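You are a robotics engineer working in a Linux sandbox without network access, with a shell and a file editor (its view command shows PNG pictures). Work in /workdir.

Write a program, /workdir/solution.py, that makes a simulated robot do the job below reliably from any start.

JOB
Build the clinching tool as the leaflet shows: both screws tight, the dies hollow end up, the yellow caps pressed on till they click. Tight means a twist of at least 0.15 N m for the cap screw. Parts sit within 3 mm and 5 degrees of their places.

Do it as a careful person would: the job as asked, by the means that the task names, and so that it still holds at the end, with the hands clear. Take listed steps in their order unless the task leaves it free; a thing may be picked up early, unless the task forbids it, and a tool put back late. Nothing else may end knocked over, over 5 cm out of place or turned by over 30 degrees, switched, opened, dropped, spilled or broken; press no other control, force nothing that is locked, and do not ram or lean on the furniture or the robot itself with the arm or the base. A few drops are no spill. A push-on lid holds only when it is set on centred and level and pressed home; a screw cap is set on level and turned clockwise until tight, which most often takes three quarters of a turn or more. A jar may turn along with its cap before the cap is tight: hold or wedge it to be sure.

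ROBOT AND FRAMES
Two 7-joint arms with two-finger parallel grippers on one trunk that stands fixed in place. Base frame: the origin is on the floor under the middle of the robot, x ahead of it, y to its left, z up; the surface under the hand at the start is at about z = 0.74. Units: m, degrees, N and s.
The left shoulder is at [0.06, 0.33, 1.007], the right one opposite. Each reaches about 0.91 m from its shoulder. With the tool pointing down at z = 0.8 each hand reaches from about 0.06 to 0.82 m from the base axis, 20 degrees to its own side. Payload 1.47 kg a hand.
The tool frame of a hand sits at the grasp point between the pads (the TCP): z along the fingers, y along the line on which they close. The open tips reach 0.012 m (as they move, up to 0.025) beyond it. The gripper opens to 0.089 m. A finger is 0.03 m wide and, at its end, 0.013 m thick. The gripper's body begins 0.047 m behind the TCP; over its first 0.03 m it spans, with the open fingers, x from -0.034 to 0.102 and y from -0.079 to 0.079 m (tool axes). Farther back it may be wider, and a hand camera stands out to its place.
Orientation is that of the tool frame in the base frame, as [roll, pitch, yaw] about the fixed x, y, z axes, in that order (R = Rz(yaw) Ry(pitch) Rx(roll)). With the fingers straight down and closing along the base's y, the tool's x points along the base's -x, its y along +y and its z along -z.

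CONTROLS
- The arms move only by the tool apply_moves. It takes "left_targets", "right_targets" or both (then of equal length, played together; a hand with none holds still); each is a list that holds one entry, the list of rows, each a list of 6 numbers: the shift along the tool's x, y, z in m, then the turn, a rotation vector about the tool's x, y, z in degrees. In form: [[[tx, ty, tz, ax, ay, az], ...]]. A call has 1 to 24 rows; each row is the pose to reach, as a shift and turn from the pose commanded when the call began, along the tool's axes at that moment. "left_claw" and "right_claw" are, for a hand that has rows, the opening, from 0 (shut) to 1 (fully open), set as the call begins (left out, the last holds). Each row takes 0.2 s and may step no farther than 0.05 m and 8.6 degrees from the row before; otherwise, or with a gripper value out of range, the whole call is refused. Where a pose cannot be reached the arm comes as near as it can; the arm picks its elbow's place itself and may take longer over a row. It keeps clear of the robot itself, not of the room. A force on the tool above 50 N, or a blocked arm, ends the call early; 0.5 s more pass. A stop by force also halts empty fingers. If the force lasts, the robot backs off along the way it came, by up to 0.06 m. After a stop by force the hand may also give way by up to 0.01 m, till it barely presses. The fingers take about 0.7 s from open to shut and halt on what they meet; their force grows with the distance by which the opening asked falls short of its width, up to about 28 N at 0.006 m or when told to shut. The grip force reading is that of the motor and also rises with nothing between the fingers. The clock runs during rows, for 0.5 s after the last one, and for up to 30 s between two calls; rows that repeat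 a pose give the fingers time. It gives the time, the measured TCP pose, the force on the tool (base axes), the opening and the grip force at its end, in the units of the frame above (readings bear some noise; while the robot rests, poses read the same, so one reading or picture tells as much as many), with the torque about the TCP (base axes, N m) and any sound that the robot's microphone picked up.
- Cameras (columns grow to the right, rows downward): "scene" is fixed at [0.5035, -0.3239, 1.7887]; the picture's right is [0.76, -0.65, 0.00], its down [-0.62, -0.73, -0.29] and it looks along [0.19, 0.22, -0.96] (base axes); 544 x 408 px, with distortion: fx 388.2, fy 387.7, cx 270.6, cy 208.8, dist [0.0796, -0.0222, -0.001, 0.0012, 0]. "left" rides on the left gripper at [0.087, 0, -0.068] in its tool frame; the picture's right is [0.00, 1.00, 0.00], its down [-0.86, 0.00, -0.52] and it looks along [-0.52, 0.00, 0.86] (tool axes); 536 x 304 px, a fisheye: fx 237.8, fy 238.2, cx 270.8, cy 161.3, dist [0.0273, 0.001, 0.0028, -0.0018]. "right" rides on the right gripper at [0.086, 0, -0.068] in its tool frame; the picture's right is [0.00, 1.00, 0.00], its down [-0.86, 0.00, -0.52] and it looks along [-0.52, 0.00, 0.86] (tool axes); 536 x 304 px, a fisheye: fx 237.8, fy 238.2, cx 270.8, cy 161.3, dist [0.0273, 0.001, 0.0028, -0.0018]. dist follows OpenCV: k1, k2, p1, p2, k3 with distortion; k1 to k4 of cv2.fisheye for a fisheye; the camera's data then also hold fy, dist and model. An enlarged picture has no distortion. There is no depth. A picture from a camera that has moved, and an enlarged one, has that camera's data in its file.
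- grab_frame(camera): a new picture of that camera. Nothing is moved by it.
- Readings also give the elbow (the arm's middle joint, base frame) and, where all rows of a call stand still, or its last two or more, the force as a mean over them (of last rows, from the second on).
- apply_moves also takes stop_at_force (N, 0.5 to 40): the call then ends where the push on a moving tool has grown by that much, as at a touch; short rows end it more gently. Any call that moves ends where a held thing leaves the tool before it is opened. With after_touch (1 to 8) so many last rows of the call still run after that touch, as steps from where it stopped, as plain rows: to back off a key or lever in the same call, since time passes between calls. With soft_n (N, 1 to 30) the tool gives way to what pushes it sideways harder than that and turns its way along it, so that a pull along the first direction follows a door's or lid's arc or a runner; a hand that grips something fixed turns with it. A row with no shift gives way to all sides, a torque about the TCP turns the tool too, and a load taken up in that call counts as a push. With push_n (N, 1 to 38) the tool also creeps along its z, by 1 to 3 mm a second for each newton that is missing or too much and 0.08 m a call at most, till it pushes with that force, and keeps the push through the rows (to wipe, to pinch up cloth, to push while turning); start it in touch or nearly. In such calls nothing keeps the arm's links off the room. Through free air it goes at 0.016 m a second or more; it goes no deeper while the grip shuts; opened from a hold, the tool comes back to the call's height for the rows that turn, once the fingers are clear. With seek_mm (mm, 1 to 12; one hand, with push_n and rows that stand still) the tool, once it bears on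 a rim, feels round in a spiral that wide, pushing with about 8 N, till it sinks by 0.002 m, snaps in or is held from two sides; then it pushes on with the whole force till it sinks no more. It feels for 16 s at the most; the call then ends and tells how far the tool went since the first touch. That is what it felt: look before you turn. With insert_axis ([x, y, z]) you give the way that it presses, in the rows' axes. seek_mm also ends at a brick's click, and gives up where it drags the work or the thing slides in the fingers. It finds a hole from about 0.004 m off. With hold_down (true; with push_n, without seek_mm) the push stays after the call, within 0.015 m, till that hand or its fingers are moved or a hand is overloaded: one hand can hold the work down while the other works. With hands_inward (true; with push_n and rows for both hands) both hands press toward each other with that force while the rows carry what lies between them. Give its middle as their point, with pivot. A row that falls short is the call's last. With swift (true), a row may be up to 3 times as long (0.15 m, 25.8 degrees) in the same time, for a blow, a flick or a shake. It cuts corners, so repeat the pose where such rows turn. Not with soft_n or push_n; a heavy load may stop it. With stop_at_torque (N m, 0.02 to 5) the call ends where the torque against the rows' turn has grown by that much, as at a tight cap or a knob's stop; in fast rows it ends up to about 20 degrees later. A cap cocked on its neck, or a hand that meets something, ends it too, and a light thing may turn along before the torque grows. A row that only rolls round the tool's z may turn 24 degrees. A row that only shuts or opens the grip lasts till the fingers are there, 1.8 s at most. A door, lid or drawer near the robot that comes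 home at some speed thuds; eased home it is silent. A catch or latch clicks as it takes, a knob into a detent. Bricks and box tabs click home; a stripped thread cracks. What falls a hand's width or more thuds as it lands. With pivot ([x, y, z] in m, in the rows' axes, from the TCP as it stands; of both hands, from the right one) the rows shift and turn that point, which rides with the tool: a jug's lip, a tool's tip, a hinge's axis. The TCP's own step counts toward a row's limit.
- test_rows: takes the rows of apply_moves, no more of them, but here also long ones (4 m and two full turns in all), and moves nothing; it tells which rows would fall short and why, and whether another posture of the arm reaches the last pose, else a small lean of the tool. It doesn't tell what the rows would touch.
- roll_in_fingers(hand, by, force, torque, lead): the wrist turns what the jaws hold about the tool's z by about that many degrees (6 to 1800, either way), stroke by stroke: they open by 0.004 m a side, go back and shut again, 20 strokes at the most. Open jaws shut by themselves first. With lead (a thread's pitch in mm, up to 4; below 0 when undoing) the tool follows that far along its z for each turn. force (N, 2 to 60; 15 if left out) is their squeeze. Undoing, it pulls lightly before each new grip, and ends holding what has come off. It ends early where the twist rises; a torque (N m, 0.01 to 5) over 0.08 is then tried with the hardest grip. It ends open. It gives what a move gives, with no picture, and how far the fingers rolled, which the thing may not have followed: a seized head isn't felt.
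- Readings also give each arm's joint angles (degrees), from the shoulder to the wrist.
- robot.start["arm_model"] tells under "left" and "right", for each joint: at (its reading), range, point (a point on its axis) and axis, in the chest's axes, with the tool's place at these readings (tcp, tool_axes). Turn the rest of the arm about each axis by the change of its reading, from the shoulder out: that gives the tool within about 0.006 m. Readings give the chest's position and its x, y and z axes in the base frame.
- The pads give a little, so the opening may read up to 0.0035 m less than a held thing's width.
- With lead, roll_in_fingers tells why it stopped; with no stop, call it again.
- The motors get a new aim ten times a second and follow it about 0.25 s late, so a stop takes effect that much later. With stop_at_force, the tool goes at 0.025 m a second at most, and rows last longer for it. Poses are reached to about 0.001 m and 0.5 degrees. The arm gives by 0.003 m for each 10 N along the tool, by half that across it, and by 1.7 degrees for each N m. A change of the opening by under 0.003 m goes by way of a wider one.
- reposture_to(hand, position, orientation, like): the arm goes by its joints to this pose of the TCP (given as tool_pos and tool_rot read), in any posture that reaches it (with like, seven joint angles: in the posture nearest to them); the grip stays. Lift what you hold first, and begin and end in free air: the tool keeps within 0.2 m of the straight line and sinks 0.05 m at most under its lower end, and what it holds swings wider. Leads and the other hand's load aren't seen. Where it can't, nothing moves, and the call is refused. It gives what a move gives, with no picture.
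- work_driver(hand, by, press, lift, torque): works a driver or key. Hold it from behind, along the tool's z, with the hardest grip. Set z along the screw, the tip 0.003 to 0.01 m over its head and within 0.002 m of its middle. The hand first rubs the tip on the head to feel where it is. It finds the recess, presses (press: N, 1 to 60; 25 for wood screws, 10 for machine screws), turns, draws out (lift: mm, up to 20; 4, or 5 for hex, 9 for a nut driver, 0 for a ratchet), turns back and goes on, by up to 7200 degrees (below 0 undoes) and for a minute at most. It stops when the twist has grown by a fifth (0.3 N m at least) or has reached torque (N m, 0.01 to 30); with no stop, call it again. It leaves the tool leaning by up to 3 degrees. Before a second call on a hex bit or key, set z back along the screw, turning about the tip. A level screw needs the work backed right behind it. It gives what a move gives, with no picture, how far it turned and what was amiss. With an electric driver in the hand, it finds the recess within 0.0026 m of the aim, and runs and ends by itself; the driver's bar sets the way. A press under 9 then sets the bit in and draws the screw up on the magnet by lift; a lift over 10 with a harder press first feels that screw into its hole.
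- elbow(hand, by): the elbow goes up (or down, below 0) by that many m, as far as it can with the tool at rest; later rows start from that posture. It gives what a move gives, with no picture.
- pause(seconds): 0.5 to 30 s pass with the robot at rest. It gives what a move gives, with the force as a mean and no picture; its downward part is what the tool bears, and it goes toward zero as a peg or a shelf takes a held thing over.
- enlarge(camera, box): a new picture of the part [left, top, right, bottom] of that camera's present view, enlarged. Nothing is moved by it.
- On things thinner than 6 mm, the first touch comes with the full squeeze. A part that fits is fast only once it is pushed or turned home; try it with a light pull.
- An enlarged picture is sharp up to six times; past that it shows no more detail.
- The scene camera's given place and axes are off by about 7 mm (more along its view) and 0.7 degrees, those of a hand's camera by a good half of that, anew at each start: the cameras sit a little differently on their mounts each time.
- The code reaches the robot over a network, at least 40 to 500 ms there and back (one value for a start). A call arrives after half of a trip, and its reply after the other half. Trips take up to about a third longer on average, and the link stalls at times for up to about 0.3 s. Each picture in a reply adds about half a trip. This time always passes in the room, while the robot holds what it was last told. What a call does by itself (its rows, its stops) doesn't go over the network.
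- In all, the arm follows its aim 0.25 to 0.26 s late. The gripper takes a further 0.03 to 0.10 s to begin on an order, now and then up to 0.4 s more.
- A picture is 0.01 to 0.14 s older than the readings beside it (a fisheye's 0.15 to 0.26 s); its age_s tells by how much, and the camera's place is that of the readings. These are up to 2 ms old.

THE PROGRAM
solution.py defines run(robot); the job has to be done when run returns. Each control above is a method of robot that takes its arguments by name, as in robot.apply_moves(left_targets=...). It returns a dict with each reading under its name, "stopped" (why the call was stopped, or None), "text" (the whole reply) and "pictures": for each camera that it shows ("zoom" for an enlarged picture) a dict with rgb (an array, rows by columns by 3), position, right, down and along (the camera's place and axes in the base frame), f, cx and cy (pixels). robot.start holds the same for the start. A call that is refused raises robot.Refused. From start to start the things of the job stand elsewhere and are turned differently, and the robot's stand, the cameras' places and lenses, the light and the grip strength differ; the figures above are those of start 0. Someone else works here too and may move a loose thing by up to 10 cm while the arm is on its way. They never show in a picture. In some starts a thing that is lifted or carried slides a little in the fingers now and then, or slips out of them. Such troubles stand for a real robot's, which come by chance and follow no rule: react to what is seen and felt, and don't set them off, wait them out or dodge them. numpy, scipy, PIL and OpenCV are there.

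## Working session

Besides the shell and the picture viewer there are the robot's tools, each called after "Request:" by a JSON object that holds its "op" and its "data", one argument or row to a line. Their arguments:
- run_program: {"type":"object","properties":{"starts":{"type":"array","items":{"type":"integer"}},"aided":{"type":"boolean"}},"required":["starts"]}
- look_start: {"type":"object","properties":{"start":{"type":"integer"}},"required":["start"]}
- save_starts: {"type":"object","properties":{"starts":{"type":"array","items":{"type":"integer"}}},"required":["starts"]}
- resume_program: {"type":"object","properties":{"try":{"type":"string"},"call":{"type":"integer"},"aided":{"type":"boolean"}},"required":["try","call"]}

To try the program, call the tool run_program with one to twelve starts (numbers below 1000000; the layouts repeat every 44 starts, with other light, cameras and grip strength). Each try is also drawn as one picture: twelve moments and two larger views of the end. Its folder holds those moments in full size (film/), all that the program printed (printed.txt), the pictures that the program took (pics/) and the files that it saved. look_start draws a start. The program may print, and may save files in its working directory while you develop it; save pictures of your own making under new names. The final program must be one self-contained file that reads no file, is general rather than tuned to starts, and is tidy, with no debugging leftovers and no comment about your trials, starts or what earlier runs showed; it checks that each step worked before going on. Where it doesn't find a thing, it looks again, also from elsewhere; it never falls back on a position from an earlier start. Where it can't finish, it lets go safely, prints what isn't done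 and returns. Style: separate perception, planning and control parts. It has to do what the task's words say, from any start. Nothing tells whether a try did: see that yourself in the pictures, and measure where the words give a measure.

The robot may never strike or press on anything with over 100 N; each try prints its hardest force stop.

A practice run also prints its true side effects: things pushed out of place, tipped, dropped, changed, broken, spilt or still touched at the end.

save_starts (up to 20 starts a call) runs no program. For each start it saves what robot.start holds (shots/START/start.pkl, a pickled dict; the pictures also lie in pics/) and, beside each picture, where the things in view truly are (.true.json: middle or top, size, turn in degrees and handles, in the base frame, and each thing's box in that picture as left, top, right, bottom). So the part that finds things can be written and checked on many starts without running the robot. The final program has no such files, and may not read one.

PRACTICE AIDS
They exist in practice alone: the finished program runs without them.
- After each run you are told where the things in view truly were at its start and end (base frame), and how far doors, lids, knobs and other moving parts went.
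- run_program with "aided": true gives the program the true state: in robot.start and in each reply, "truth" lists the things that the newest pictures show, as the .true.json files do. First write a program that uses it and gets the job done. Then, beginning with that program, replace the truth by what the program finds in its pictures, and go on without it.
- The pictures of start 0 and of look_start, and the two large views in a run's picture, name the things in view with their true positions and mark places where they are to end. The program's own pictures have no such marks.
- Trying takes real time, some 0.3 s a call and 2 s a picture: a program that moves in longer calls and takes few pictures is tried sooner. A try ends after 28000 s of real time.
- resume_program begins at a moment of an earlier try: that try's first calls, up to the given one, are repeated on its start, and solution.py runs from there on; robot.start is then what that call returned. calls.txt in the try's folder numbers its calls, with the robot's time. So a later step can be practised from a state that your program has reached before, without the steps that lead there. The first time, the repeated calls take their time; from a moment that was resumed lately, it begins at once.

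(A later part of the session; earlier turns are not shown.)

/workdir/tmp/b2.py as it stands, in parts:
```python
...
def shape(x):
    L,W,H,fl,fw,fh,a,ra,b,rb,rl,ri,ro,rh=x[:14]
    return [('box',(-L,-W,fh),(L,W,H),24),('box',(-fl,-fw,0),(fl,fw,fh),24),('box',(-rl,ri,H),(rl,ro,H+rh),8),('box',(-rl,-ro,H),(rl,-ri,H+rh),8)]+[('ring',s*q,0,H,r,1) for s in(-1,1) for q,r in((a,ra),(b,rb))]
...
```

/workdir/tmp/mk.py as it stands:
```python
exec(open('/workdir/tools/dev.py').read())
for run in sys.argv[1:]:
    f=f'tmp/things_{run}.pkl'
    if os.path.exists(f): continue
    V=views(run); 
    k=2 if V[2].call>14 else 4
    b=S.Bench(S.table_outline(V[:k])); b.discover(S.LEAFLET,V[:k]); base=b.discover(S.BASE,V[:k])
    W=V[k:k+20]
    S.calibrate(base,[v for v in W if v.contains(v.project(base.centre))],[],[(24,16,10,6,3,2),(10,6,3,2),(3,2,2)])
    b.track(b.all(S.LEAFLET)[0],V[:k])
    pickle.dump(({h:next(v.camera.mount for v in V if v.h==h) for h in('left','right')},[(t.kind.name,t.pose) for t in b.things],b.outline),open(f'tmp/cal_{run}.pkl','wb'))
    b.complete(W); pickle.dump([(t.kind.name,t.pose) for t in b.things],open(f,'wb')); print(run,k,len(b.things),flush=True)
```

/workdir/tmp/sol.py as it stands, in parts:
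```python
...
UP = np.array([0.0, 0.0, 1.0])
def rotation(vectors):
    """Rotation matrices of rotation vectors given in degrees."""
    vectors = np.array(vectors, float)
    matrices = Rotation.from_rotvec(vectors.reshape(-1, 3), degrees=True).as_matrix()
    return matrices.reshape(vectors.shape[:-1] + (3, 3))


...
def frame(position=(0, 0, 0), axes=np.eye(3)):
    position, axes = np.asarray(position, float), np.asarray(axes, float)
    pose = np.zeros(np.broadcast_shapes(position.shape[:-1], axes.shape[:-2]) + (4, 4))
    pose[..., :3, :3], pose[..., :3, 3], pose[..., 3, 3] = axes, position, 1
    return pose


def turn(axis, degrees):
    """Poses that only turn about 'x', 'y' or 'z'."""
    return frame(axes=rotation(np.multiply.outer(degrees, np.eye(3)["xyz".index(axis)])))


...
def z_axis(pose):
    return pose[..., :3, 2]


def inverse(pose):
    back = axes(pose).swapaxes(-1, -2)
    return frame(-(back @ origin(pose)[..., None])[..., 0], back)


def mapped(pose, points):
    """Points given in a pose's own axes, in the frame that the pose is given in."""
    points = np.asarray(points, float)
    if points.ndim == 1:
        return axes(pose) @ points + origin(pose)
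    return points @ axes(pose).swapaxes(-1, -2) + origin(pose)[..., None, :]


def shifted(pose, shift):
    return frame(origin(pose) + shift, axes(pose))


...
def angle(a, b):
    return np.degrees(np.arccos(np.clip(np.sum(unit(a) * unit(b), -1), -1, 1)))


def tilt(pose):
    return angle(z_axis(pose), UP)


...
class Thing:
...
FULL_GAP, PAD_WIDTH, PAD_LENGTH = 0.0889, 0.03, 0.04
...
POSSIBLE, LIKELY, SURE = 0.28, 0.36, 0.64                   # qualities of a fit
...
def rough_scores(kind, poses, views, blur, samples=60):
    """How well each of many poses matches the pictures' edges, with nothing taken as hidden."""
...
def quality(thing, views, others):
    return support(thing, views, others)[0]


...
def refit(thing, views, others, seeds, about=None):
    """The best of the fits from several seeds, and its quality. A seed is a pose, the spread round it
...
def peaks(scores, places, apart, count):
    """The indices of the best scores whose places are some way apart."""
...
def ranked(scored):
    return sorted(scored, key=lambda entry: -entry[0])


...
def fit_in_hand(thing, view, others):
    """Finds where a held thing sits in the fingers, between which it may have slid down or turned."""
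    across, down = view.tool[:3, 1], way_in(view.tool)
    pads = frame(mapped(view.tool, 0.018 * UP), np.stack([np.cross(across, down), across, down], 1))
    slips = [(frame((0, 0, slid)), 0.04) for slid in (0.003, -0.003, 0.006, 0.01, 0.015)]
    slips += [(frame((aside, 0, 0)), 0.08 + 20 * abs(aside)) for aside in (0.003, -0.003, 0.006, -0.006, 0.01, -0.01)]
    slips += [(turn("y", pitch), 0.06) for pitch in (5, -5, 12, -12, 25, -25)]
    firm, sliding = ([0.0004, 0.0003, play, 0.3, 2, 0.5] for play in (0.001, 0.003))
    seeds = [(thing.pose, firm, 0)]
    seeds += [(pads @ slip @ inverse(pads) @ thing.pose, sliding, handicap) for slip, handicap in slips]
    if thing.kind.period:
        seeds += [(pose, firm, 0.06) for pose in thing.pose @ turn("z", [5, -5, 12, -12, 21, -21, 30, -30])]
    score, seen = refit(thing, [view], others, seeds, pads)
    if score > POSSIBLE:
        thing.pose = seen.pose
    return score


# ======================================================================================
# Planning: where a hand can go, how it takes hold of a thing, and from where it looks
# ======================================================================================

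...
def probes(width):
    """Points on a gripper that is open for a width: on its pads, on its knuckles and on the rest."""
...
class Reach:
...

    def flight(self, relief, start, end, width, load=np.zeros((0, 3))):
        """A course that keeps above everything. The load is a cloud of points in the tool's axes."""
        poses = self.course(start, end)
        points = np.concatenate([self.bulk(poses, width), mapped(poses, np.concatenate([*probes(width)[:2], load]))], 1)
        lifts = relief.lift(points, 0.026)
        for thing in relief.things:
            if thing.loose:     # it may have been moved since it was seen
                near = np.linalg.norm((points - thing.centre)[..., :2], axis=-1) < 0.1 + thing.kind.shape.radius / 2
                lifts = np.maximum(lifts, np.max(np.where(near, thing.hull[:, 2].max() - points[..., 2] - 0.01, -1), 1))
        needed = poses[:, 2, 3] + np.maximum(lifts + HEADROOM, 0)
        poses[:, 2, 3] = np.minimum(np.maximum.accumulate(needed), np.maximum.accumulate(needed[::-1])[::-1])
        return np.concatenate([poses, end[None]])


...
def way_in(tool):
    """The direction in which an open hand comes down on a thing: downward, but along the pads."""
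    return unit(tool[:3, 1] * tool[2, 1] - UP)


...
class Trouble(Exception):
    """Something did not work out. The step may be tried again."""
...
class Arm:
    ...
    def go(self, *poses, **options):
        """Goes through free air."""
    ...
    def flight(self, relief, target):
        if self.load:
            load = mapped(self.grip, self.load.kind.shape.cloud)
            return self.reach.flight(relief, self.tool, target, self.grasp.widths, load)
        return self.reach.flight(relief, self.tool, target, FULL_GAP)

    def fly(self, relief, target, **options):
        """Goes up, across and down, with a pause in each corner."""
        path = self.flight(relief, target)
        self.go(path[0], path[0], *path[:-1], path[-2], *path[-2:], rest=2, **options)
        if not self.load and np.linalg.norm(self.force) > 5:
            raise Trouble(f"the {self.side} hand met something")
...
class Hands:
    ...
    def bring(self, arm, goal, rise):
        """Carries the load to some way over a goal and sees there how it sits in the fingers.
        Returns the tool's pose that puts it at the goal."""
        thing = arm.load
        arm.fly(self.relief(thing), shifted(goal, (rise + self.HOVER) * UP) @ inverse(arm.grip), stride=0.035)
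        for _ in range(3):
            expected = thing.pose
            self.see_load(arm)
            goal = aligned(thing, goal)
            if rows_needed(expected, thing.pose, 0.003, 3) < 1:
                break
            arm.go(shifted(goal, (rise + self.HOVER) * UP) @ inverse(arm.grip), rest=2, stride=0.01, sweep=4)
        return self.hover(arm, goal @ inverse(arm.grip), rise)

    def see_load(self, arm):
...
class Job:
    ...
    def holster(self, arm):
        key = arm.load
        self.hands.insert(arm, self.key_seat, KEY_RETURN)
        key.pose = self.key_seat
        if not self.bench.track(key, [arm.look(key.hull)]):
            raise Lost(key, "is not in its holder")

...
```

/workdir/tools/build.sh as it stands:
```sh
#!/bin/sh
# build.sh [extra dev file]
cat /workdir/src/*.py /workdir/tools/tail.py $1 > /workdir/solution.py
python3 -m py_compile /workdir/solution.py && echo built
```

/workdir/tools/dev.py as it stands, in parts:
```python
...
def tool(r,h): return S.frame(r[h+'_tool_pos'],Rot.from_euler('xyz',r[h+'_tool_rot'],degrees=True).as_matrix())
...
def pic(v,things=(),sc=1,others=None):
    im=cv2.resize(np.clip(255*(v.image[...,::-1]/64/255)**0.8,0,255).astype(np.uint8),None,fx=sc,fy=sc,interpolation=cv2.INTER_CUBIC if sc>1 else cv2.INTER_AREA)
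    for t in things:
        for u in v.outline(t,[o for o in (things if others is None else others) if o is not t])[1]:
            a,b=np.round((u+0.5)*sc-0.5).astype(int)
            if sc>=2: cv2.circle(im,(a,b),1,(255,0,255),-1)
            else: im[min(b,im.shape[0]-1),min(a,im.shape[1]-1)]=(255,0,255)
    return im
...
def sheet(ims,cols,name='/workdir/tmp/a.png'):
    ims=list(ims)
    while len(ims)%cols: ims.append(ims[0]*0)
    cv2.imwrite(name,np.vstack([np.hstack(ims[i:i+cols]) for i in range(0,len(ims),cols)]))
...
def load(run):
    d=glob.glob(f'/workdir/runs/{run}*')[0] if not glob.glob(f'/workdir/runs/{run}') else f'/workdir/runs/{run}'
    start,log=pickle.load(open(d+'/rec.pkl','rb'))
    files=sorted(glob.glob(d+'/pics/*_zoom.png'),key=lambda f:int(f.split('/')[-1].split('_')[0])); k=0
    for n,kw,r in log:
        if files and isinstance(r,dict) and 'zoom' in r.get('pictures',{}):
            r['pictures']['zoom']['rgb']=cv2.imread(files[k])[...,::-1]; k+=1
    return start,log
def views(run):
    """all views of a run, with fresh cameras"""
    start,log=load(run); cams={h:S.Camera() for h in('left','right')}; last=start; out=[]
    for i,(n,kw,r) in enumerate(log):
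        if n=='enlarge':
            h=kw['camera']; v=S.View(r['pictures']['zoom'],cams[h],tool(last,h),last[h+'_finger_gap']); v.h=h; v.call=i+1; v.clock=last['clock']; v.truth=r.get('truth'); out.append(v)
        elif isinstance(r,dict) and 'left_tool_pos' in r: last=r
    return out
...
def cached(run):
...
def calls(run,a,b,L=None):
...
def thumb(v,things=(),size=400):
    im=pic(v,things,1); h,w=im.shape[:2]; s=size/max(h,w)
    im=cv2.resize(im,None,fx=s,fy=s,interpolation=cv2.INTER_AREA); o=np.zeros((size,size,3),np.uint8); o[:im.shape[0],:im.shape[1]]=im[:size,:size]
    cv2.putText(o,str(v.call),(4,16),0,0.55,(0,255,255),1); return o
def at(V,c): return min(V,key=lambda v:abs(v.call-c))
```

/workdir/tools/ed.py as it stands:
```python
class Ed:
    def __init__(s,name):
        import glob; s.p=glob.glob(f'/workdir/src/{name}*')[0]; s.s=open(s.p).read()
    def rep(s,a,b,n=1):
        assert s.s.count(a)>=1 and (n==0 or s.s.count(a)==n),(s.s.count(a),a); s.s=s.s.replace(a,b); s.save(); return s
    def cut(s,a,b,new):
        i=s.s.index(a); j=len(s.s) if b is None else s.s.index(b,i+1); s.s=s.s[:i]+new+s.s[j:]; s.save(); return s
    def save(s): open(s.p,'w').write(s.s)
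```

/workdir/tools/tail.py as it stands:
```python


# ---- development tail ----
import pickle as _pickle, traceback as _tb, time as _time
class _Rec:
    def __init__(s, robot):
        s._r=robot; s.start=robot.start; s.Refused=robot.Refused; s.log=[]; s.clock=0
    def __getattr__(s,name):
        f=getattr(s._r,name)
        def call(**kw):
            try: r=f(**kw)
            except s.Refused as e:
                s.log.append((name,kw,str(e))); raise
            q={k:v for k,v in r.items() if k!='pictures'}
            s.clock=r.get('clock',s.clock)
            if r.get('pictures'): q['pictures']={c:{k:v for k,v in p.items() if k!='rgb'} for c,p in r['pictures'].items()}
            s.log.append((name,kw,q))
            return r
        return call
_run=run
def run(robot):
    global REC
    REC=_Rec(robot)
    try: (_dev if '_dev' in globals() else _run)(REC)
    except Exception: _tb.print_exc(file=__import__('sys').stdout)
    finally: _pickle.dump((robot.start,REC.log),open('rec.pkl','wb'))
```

View /workdir/tmp/a.png

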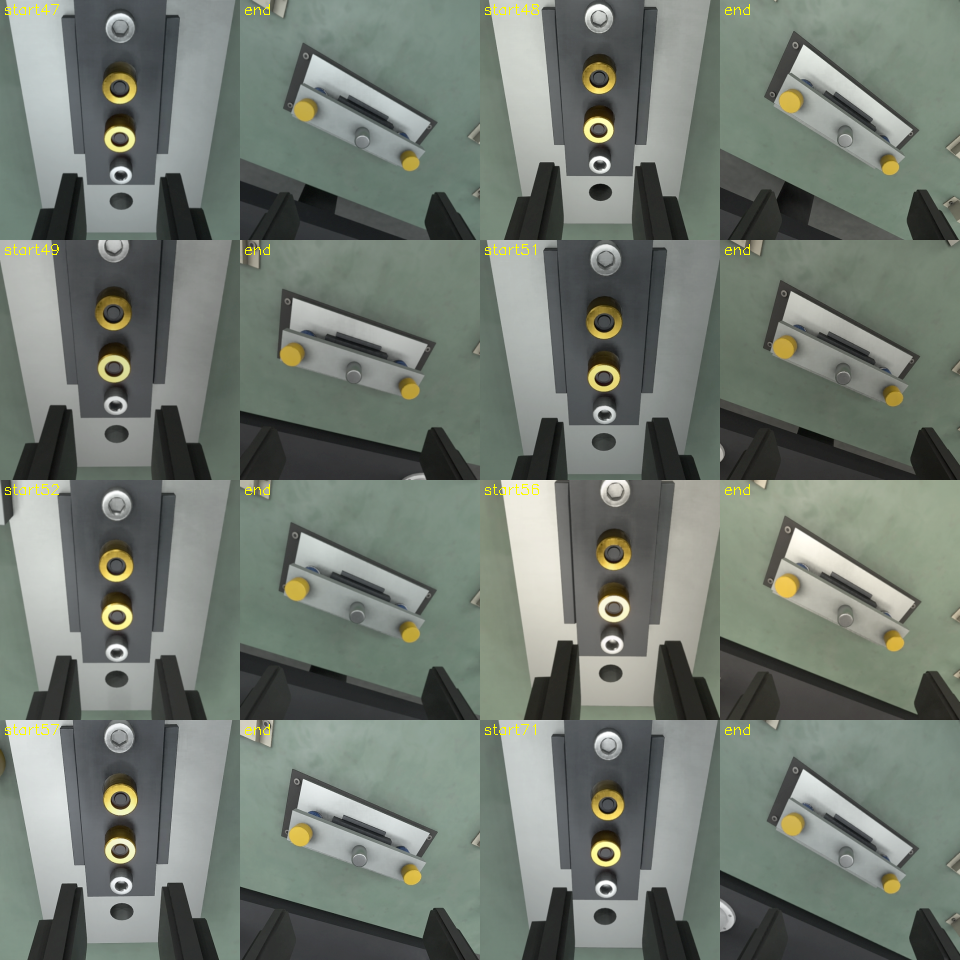

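```bash
cd /workdir && grep -n -B6 -A8 "pillar is not in its seat" runs/029_start56/trace.txt | cut -c1-130; grep -n "pillar" runs/029_start48/trace.txt | cut -c1-130; python3 - <<'E'
exec(open('/workdir/tools/dev.py').read())
L=load('029_start56'); calls('',444,462,L)
L=load('029_start48'); calls('',498,508,L)
V=views('029_start56'); W=views('029_start48')
print([v.call for v in V if 440<v.call<480],[v.call for v in W if 470<v.call<525])
sheet([thumb(v,size=320) for v in V if 440<v.call<470][:4]+[thumb(v,size=320) for v in W if 480<v.call<521][:8],4)
E
```

```text
56- 435   836 plan_move pillar R c0.6 seat w16 b36 lean0/0 spin-12/5 
57- 444   856 track pillar True q0.72 d(0.3 -0.0 0.0)mm (0.0 0.0 -0.0)deg 
58- 452   873 fit_in_hand q0.22 d(0.0 0.0 0.0)mm (0.0 0.0 0.0)deg 
59- 457   882 lower short -0.9 calls 3 F[-0.61  1.1   3.01]  
60- 461   888 find_on_seat pillar none 
61- 475   909 find_on_seat pillar none 
62: 475   909 TROUBLE the pillar is not in its seat 
63- 475   909 recover done 
64- 491   936 find_on_seat pillar none 
65- 491   936 discover pillar [0.4145 0.2422 0.7648] T73 q0.62 [8.8s]
66- 504   965 find_on_seat pillar none 
67- 504   965 discover pillar [0.4147 0.2422 0.765 ] T73 q0.58 [7.0s]
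68- 504   965 plan_move pillar R c3.8 seat w16 b30 lean33/40 spin40/82 
69- 509   979 track pillar True q0.60 d(-0.2 -0.1 0.2)mm (0.2 -0.0 0.0)deg 
70- 516   994 fit_in_hand q0.67 d(-0.0 0.3 0.9)mm (-0.1 -0.7 0.1)deg 
79: 534   969 discover pillar [0.5765 0.577  0.753 ] T96 q0.64 
85: 558  1006 plan_move pillar L c0.7 seat w16 b37 lean10/10 spin14/2 
86: 563  1012 track pillar True q0.83 d(-0.4 0.1 0.0)mm (0.0 0.0 0.0)deg 
89: 579  1038 find_on_seat pillar q0.85 d(-0.2 -0.4 0.3)mm (-0.0 -0.2 0.0)deg 
90: 579  1038 plan_move pillar L c7.2 seat w16 b12 lean46/50 spin-116/85 [3.6s]
91: 585  1048 track pillar True q0.62 d(-0.2 0.5 0.1)mm (-0.0 -0.0 -0.1)deg 
94: 601  1077 find_on_seat pillar q0.72 d(0.3 0.0 -0.2)mm (0.1 0.1 0.0)deg 
444 enlarge {}
445 858 r app 2 0.2726 0.3013 0.8756 F-0.2 1.0 -0.5 Tz0.01 g27.3/0   
446 862 r app 16 0.2736 0.3055 0.8072 F0.1 -0.1 0.6 Tz-0.02 g27.3/0 force=5  
447 864 r app 2 0.2733 0.3020 0.8070 F-0.1 -0.1 -0.2 Tz0.00 g27.3/0   
448 865 r app 2 0.2739 0.3007 0.8068 F0.3 -0.6 0.0 Tz0.01 g27.3/0   
449 866 r app 3 0.2738 0.3008 0.8068 F-0.3 -0.2 0.3 Tz-0.01 g16.1/22 claw=0.0  
450 868 r app 5 0.2728 0.3004 0.8182 F0.4 -0.4 -1.3 Tz-0.03 g16.1/23 force=14  
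451 873 r app 18 0.4202 0.1838 0.8496 F-0.2 0.0 0.3 Tz0.03 g15.5/23   
452 enlarge {}
453 875 r app 4 0.4209 0.1848 0.8343 F-0.4 1.2 -1.7 Tz0.07 g15.5/23   
454 876 r app 2 0.4198 0.1845 0.8360 F-1.6 2.7 -2.7 Tz0.06 g15.5/22   
455 878 r app 12 0.4208 0.1845 0.8245 F0.0 0.2 -1.6 Tz-0.02 g15.5/23 force=4 the force on the tool changed by as much 
456 880 r app 3 0.4210 0.1852 0.8254 F0.1 0.6 -1.0 Tz-0.02 g15.5/23   
457 882 r app 8 0.4195 0.1849 0.8109 F-0.4 1.4 3.9 Tz0.06 g15.5/23 force=12  
458 884 r app 3 0.4197 0.1852 0.8108 F-0.1 1.0 2.0 Tz0.02 g15.5/22   
459 886 r app 3 0.4197 0.1849 0.8110 F-0.2 -0.1 -0.8 Tz0.04 g28.4/0 claw=0.31  
460 888 r app 8 0.4213 0.1860 0.8983 F-0.2 0.7 -0.1 Tz-0.02 g28.4/0   
461 enlarge {}
462 test_rows {}
498 914 l app 6 0.5680 0.0865 0.8656 F1.0 -0.1 1.5 Tz0.00 g27.6/0   
499 enlarge {}
500 test_rows {}
501 test_rows {}
502 test_rows {}
503 920 l app 21 0.6525 0.4558 0.8741 F0.5 -0.1 -0.6 Tz0.00 g27.6/0 claw=0.31  
504 923 l app 11 0.6225 0.5880 0.8404 F0.0 -0.2 -0.2 Tz0.02 g27.6/0 claw=0.31  
505 enlarge {}
506 test_rows {}
507 test_rows {}
508 928 l app 21 0.6217 0.5639 0.9347 F0.3 0.6 0.2 Tz-0.02 g88.3/0 claw=1.0  
[444, 452, 461, 465, 470, 475, 479] [475, 482, 491, 499, 505, 510, 514, 517, 520, 524]
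```

View /workdir/tmp/a.png

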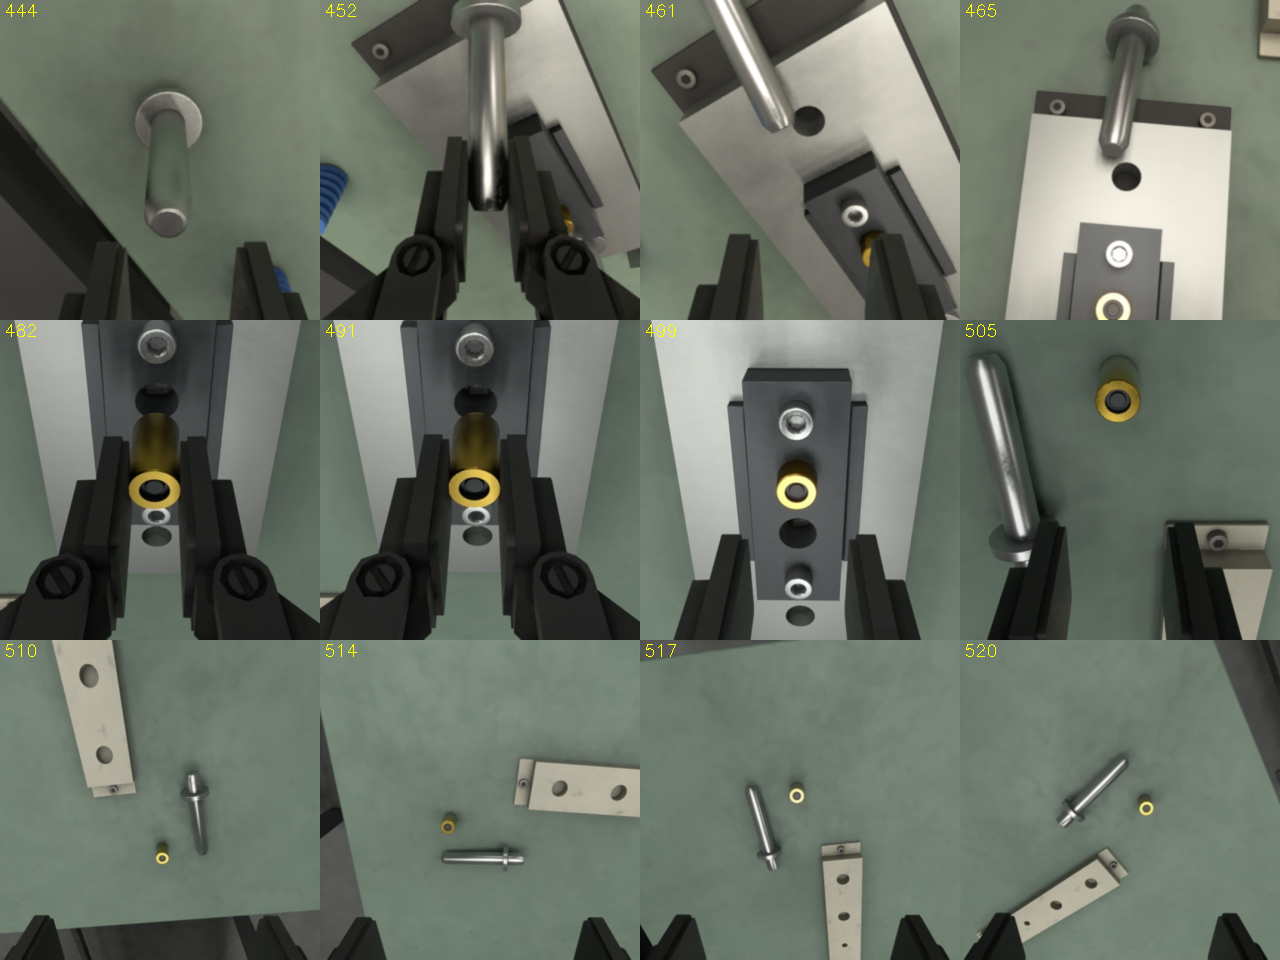

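```bash
cd /workdir && grep -h fit_in_hand runs/02[4-9]_*/trace.txt | awk '{print $4}' | sort | uniq -c | head -20; grep  -B2 -A2 -E "fit_in_hand q0\.[0-4]" runs/02[4-9]_*/trace.txt | cut -c6-140 | head -70; python3 - <<'E'
exec(open('/workdir/tools/dev.py').read())
start,log=pickle.load(open('runs/029_start48/rec.pkl','rb'))
for c,prev in((503,498),(504,503)):
    T=tool(log[prev-1][2],'left'); rows=np.array(log[c-1][1]['left_targets'][0])
    for r in rows:
        P=T@S.frame(r[:3],S.rotation(r[3:])); pads=S.mapped(P,S.probes(0.016)[0]); d=np.linalg.norm(pads[:,:2]-[0.634,0.532],axis=1)
        if d.min()<0.06: print(c,P[:3,3],'tips z %.4f dist %.3f'%(pads[:,2].min(),d.min()))
E
```

```text
      1 q0.04
      1 q0.22
      1 q0.46
      1 q0.47
      2 q0.48
      1 q0.51
      1 q0.52
      2 q0.53
      1 q0.54
      1 q0.55
      1 q0.56
      5 q0.57
      6 q0.58
      1 q0.59
      9 q0.60
      9 q0.61
      5 q0.62
     10 q0.63
     12 q0.64
     19 q0.65
025_start9/trace.txt- 657  1354 plan_move cap screw L c16.7 stage[ 0.33 -0.02] T83 w33 b6 lean0/0 spin-79/51 [6.4s]
025_start9/trace.txt- 666  1382 track cap screw True q0.57 d(-0.5 -0.2 -0.1)mm (-0.0 -0.0 0.0)deg 
025_start9/trace.txt: 674  1397 fit_in_hand q0.46 d(-0.1 0.3 0.4)mm (-0.1 -0.4 0.3)deg 
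025_start9/trace.txt- 680  1406 track cap screw True q0.66 d(1.3 -0.4 -0.0)mm (0.0 -0.0 0.8)deg 
025_start9/trace.txt- 680  1406 plan_move cap screw L c11.4 seat w13 b3 lean53/30 spin-76/56 [4.1s]

026_start55/trace.txt-1106  2312 plan_move cap screw R c17.8 stage[ 0.36 -0.03] T83 w33 b6 lean3/0 spin-1/-2 
026_start55/trace.txt-1112  2332 track cap screw True q0.60 d(-0.3 -0.2 0.1)mm (-0.2 -0.2 -1.1)deg 
026_start55/trace.txt:1120  2348 fit_in_hand q0.48 d(-1.3 -0.1 0.5)mm (-0.0 -12.0 0.1)deg 
026_start55/trace.txt-1122  2350 fit_in_hand q0.57 d(0.0 0.1 -0.0)mm (-0.0 -0.0 -0.0)deg 
026_start55/trace.txt-1130  2362 track cap screw True q0.58 d(2.2 0.8 -0.0)mm (0.0 -0.0 2.7)deg 

026_start62/trace.txt-1201  2337 plan_move cap screw R c18.3 stage[ 0.64 -0.45] T83 w8 b8 lean1/3 spin40/58 
026_start62/trace.txt-1206  2346 track cap screw True q0.53 d(-0.3 0.5 0.1)mm (0.2 -0.2 1.1)deg 
026_start62/trace.txt:1213  2359 fit_in_hand q0.04 d(0.0 0.0 0.0)mm (0.0 0.0 0.0)deg 
026_start62/trace.txt-1221  2370 track cap screw True q0.58 d(1.2 -0.2 0.0)mm (0.0 0.0 -1.2)deg 
026_start62/trace.txt-1221  2370 plan_move cap screw R c11.4 seat w13 b3 lean53/30 spin83/-58 [3.1s]

028_start27/trace.txt- 304   588 plan_key hex key R c-1.7 seat w18 b30 lean2/2 spin75/75 [5.9s]
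028_start27/trace.txt- 313   611 track hex key True q0.35 d(-0.0 0.1 0.0)mm (-0.0 -0.2 0.8)deg 
028_start27/trace.txt: 320   628 fit_in_hand q0.48 d(-10.9 0.1 0.1)mm (0.0 -5.3 0.3)deg 
028_start27/trace.txt- 322   631 fit_in_hand q0.60 d(-16.0 0.1 -6.0)mm (0.0 -8.0 -0.1)deg 
028_start27/trace.txt- 324   634 fit_in_hand q0.58 d(1.9 0.0 0.3)mm (0.0 0.9 -0.1)deg 

029_start56/trace.txt- 435   836 plan_move pillar R c0.6 seat w16 b36 lean0/0 spin-12/5 
029_start56/trace.txt- 444   856 track pillar True q0.72 d(0.3 -0.0 0.0)mm (0.0 0.0 -0.0)deg 
029_start56/trace.txt: 452   873 fit_in_hand q0.22 d(0.0 0.0 0.0)mm (0.0 0.0 0.0)deg 
029_start56/trace.txt- 457   882 lower short -0.9 calls 3 F[-0.61  1.1   3.01]  
029_start56/trace.txt- 461   888 find_on_seat pillar none 

029_start56/trace.txt- 641  1209 plan_move spring L c6.6 seat w31 b15 lean40/50 spin-119/47 [8.4s]
029_start56/trace.txt- 648  1233 track spring True q0.56 d(-0.0 -0.2 -0.0)mm (-0.0 -0.0 0.6)deg 
029_start56/trace.txt: 660  1257 fit_in_hand q0.47 d(-0.5 -0.1 0.7)mm (0.1 -1.6 -0.1)deg 
029_start56/trace.txt- 667  1272 lower short 0.4 calls 4 F[0.7 0.1 0.7]  
029_start56/trace.txt- 671  1278 find_on_seat spring q0.81 d(-0.2 0.4 -1.0)mm (0.2 -0.1 0.0)deg 
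503 [0.651  0.4553 0.8764] tips z 0.8513 dist 0.048
504 [0.6497 0.4778 0.874 ] tips z 0.8488 dist 0.026
504 [0.6461 0.4998 0.8739] tips z 0.8487 dist 0.007
504 [0.6417 0.5216 0.8636] tips z 0.8385 dist 0.003
504 [0.6365 0.5434 0.8635] tips z 0.8384 dist 0.014
504 [0.6304 0.5651 0.8634] tips z 0.8383 dist 0.018
504 [0.6235 0.5866 0.8633] tips z 0.8382 dist 0.040
504 [0.6235 0.5866 0.8633] tips z 0.8382 dist 0.040
504 [0.6235 0.5866 0.8633] tips z 0.8382 dist 0.040
504 [0.6235 0.5865 0.8392] tips z 0.8141 dist 0.040
504 [0.6235 0.5865 0.8392] tips z 0.8141 dist 0.040
504 [0.6235 0.5865 0.8392] tips z 0.8141 dist 0.040
```

```bash
cd /workdir && python3 - <<'E'
exec(open('/workdir/tools/ed.py').read())
f=Ed('f_')
f.rep('''        return self.reach.flight(relief, self.tool, target, FULL_GAP)

    def fly(self, relief, target, **options):
        """Goes up, across and down, with a pause in each corner."""
        path = self.flight(relief, target)
        self.go(path[0], path[0], *path[:-1], path[-2], *path[-2:], rest=2, **options)
''','''        return self.reach.flight(relief, self.tool, target, FULL_GAP, probes(0)[0])     # whether open or shut

    def fly(self, relief, target, gap=None, **options):
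        """Goes up, across and down, with a pause in each corner. The jaws open only once they are up."""
        path = self.flight(relief, target)
        if gap and gap > self.gap + 0.004 and path[0, 2, 3] > self.tool[2, 3] + 0.005:
            self.go(path[0])
        self.go(path[0], path[0], *path[:-1], path[-2], *path[-2:], rest=2, gap=gap, **options)
''')
Ed('e_').rep('''    def flight(self, relief, start, end, width, load=np.zeros((0, 3))):''','''    def flight(self, relief, start, end, width, load):''')
d=Ed('d_')
d.rep('''    score, seen = refit(thing, [view], others, seeds, pads)
    if score > POSSIBLE:
''','''    score, seen = refit(thing, [view], others, seeds, pads)
    if score < 0.5:
        slips = np.random.default_rng(0).uniform([-0.015, 0, -0.006, -90], [0.015, 0, 0.036, 90], (20000, 4))
        poses = pads @ frame(slips[:, :3]) @ turn("y", slips[:, 3]) @ inverse(pads) @ thing.pose
        seeds = [(poses[best], [0.003, 0.0003, 0.003, 0.3, 5, 0.5], 0.15)
                 for best in peaks(rough_scores(thing.kind, poses, [view], 5), slips * [1, 1, 1, 0.001], 0.008, 8)]
        score, seen = ranked([(score, seen), refit(thing, [view], others, seeds, pads)])[0]
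    if score > POSSIBLE:
''')
E
grep -n "flight(" src/*.py; python3 tmp/mk.py 029_start56 >/dev/null 2>&1; cat > tmp/t1.py <<'E'
exec(open('/workdir/tools/dev.py').read())
V,b,base=cached('029_start56'); start,log=load('029_start56')
pick=tool(log[448][2],'right'); P=S.frame((0.2733,0.3010,0.74))
v=at(V,452); t=S.Thing(S.PILLAR,v.tool@S.inverse(pick)@P); p0=t.pose
t0=time.time(); print(S.fit_in_hand(t,v,b.things),time.time()-t0,S.tilt(t.pose),t.centre-S.mapped(p0,t.kind.shape.centre),S.quality(t,[v],b.things))
sheet([thumb(v,[S.Thing(S.PILLAR,p0)],500),thumb(v,[t],500)],2)
E
python3 tmp/t1.py
```

```text
src/e_planning.py:111:    def flight(self, relief, start, end, width, load):
src/f_arm.py:111:    def flight(self, relief, target):
src/f_arm.py:114:            return self.reach.flight(relief, self.tool, target, self.grasp.widths, load)
src/f_arm.py:115:        return self.reach.flight(relief, self.tool, target, FULL_GAP, probes(0)[0])     # whether open or shut
src/f_arm.py:119:        path = self.flight(relief, target)
src/g_eyes.py:20:            if arm.can_follow(arm.flight(relief, home)):
src/g_eyes.py:46:            if arm.can_follow(arm.flight(relief, tool)):
src/h_hands.py:22:            reaching = np.concatenate([arm.flight(relief, above), [move.pick]])
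src/h_hands.py:26:            elif not arm.can_follow(reaching, arm.reach.flight(relief, move.pick, place, move.grasp.widths, load)):
src/h_hands.py:195:                if arm.can_follow(arm.flight(relief, pose @ grasp.tools)):
src/i_screws.py:20:        if not arm.can_follow(arm.flight(self.hands.relief(), above)):
0.2574523234367371 0.7177727222442627 0.5099018347987408 [0. 0. 0.] 0.14097222685813904
```

View /workdir/tmp/a.png

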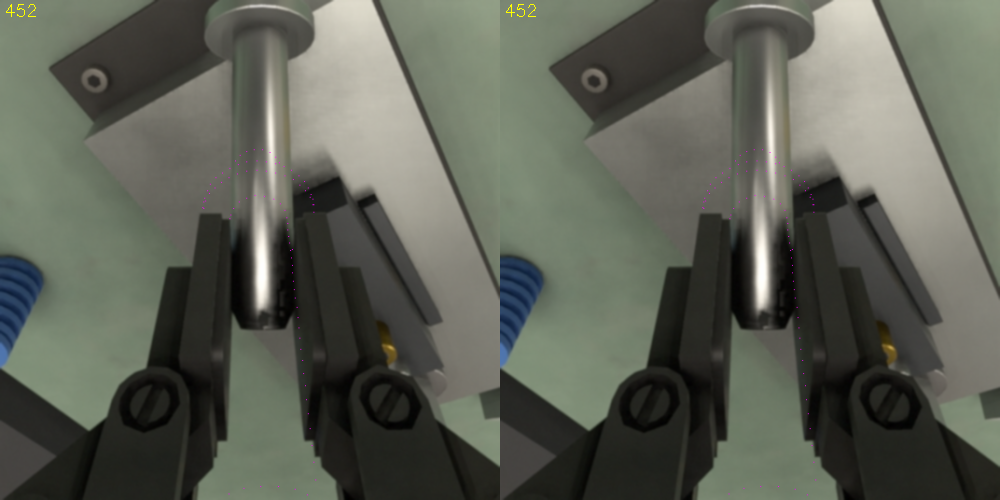

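```bash
cd /workdir && cat > tmp/t2.py <<'E'
exec(open('/workdir/tools/dev.py').read())
V,b,base=cached('029_start56'); start,log=load('029_start56')
pick=tool(log[448][2],'right'); P=S.frame((0.2733,0.3010,0.74))
v=at(V,452); G=S.inverse(pick)@P; print(G); G[1,3]=0; t=S.Thing(S.PILLAR,v.tool@G); p0=t.pose
across, down = v.tool[:3, 1], S.way_in(v.tool)
pads = S.frame(S.mapped(v.tool, 0.018 * S.UP), np.stack([np.cross(across, down), across, down], 1))
slips = np.random.default_rng(0).uniform([-0.04, 0, -0.02, -100], [0.04, 0, 0.06, 100], (100000, 4))
poses = pads @ S.frame(slips[:, :3]) @ S.turn("y", slips[:, 3]) @ S.inverse(pads) @ t.pose
sc=S.rough_scores(t.kind, poses, [v], 5); ims=[]
for i in S.peaks(sc, slips*[1,1,1,0.001],0.008,8):
    q,seen=S.refit(t,[v],b.things,[(poses[i],[0.003, 0.0003, 0.003, 0.3, 5, 0.5],0)],pads); print(slips[i],sc[i],q,S.tilt(seen.pose)); 
    im=pic(v,[seen],2); ims.append(cv2.resize(im,(400,400),interpolation=cv2.INTER_AREA))
print(v.size,v.focal)
sheet(ims[:3],3)
E
python3 tmp/t2.py
```

```text
[[ 0.506   0.8625  0.0017 -0.0002]
 [ 0.8625 -0.506   0.0017 -0.0006]
 [ 0.0024  0.0006 -1.      0.0668]
 [ 0.      0.      0.      1.    ]]
[ 0.0306  0.      0.0314 76.5253] 0.3843854292118624 0.4422499918937683 75.3032491404423
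[ 0.0272  0.      0.0458 75.2196] 0.3724836339752747 0.41339743971824644 76.38579107232853
[ 0.0333  0.      0.0229 78.1488] 0.37190863520761835 0.4604437136650085 75.84465098025015
[ 0.029   0.      0.0372 69.5271] 0.3706157164948218 0.40634814739227293 72.23909046323347
[ 0.0258  0.      0.035  44.9662] 0.36922572158796796 0.6560898804664612 41.734678998123904
[ 0.0269  0.      0.0438 65.2458] 0.3625222043888241 0.4042820119857788 68.57150187832676
[ 0.0243  0.      0.0554 72.4972] 0.3588634247002882 0.31337294816970823 73.21061230589886
[ 0.0242  0.      0.0313 54.5119] 0.3560031850870198 0.4614285612106323 51.336799762219435
[536 536] 498.7
```

View /workdir/tmp/a.png

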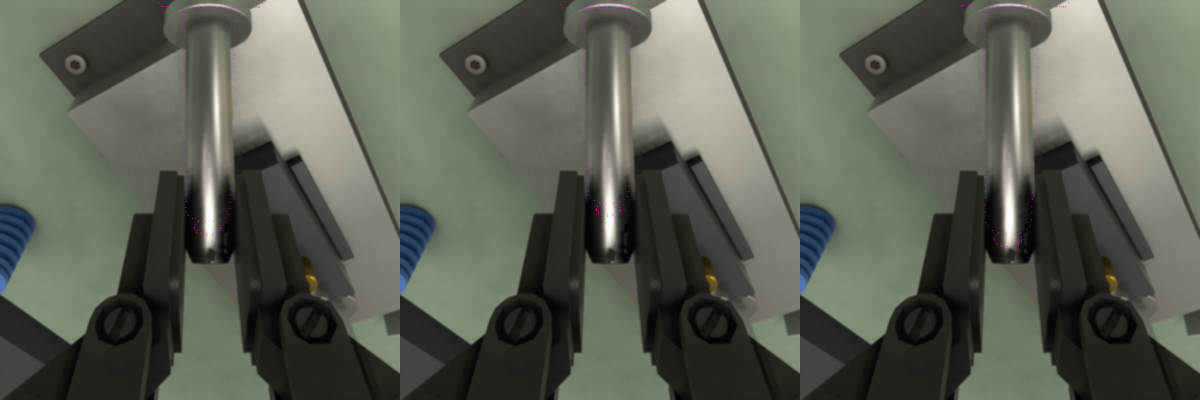

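```bash
cd /workdir && python3 - <<'E'
exec(open('/workdir/tools/ed.py').read())
d=Ed('d_')
d.cut('''        slips = np.random.default_rng(0).uniform''','''        score, seen = ranked([(score''','''        slips = np.random.default_rng(0).uniform([-0.015, 0, -0.01, -80], [0.015, 0, 0.05, 80], (30000, 4))
        poses = pads @ turn("y", slips[:, 3]) @ frame(slips[:, :3]) @ inverse(pads) @ thing.pose
        seeds = [(poses[best], [0.003, 0.0003, 0.003, 0.3, 5, 0.5], 0.15)
                 for best in peaks(rough_scores(thing.kind, poses, [view], 5), slips * [1, 1, 1, 0.001], 0.01, 12)]
''')
h=Ed('h_')
h.rep('''                break
            arm.go(shifted(goal, (rise + self.HOVER) * UP) @ inverse(arm.grip), rest=2, stride=0.01, sweep=4)
''','''                break
            if angle(z_axis(expected), z_axis(thing.pose)) > 28:
                raise Trouble(f"the {thing.kind.name} has swung round in the fingers")
            arm.go(shifted(goal, (rise + self.HOVER) * UP) @ inverse(arm.grip), rest=2, stride=0.01, sweep=4)
''')
Ed('j_').rep('"is not in its holder"','"is not clearly in its holder"')
E
python3 tmp/t1.py
```

```text
0.54234375 0.9140963554382324 42.02602419560776 [ 0.0125  0.0205 -0.036 ] 0.65234375
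```

```bash
cd /workdir && awk 'length>120{print FILENAME": "FNR}' src/*.py; tools/build.sh tools/trace.py
```

```text
built
```

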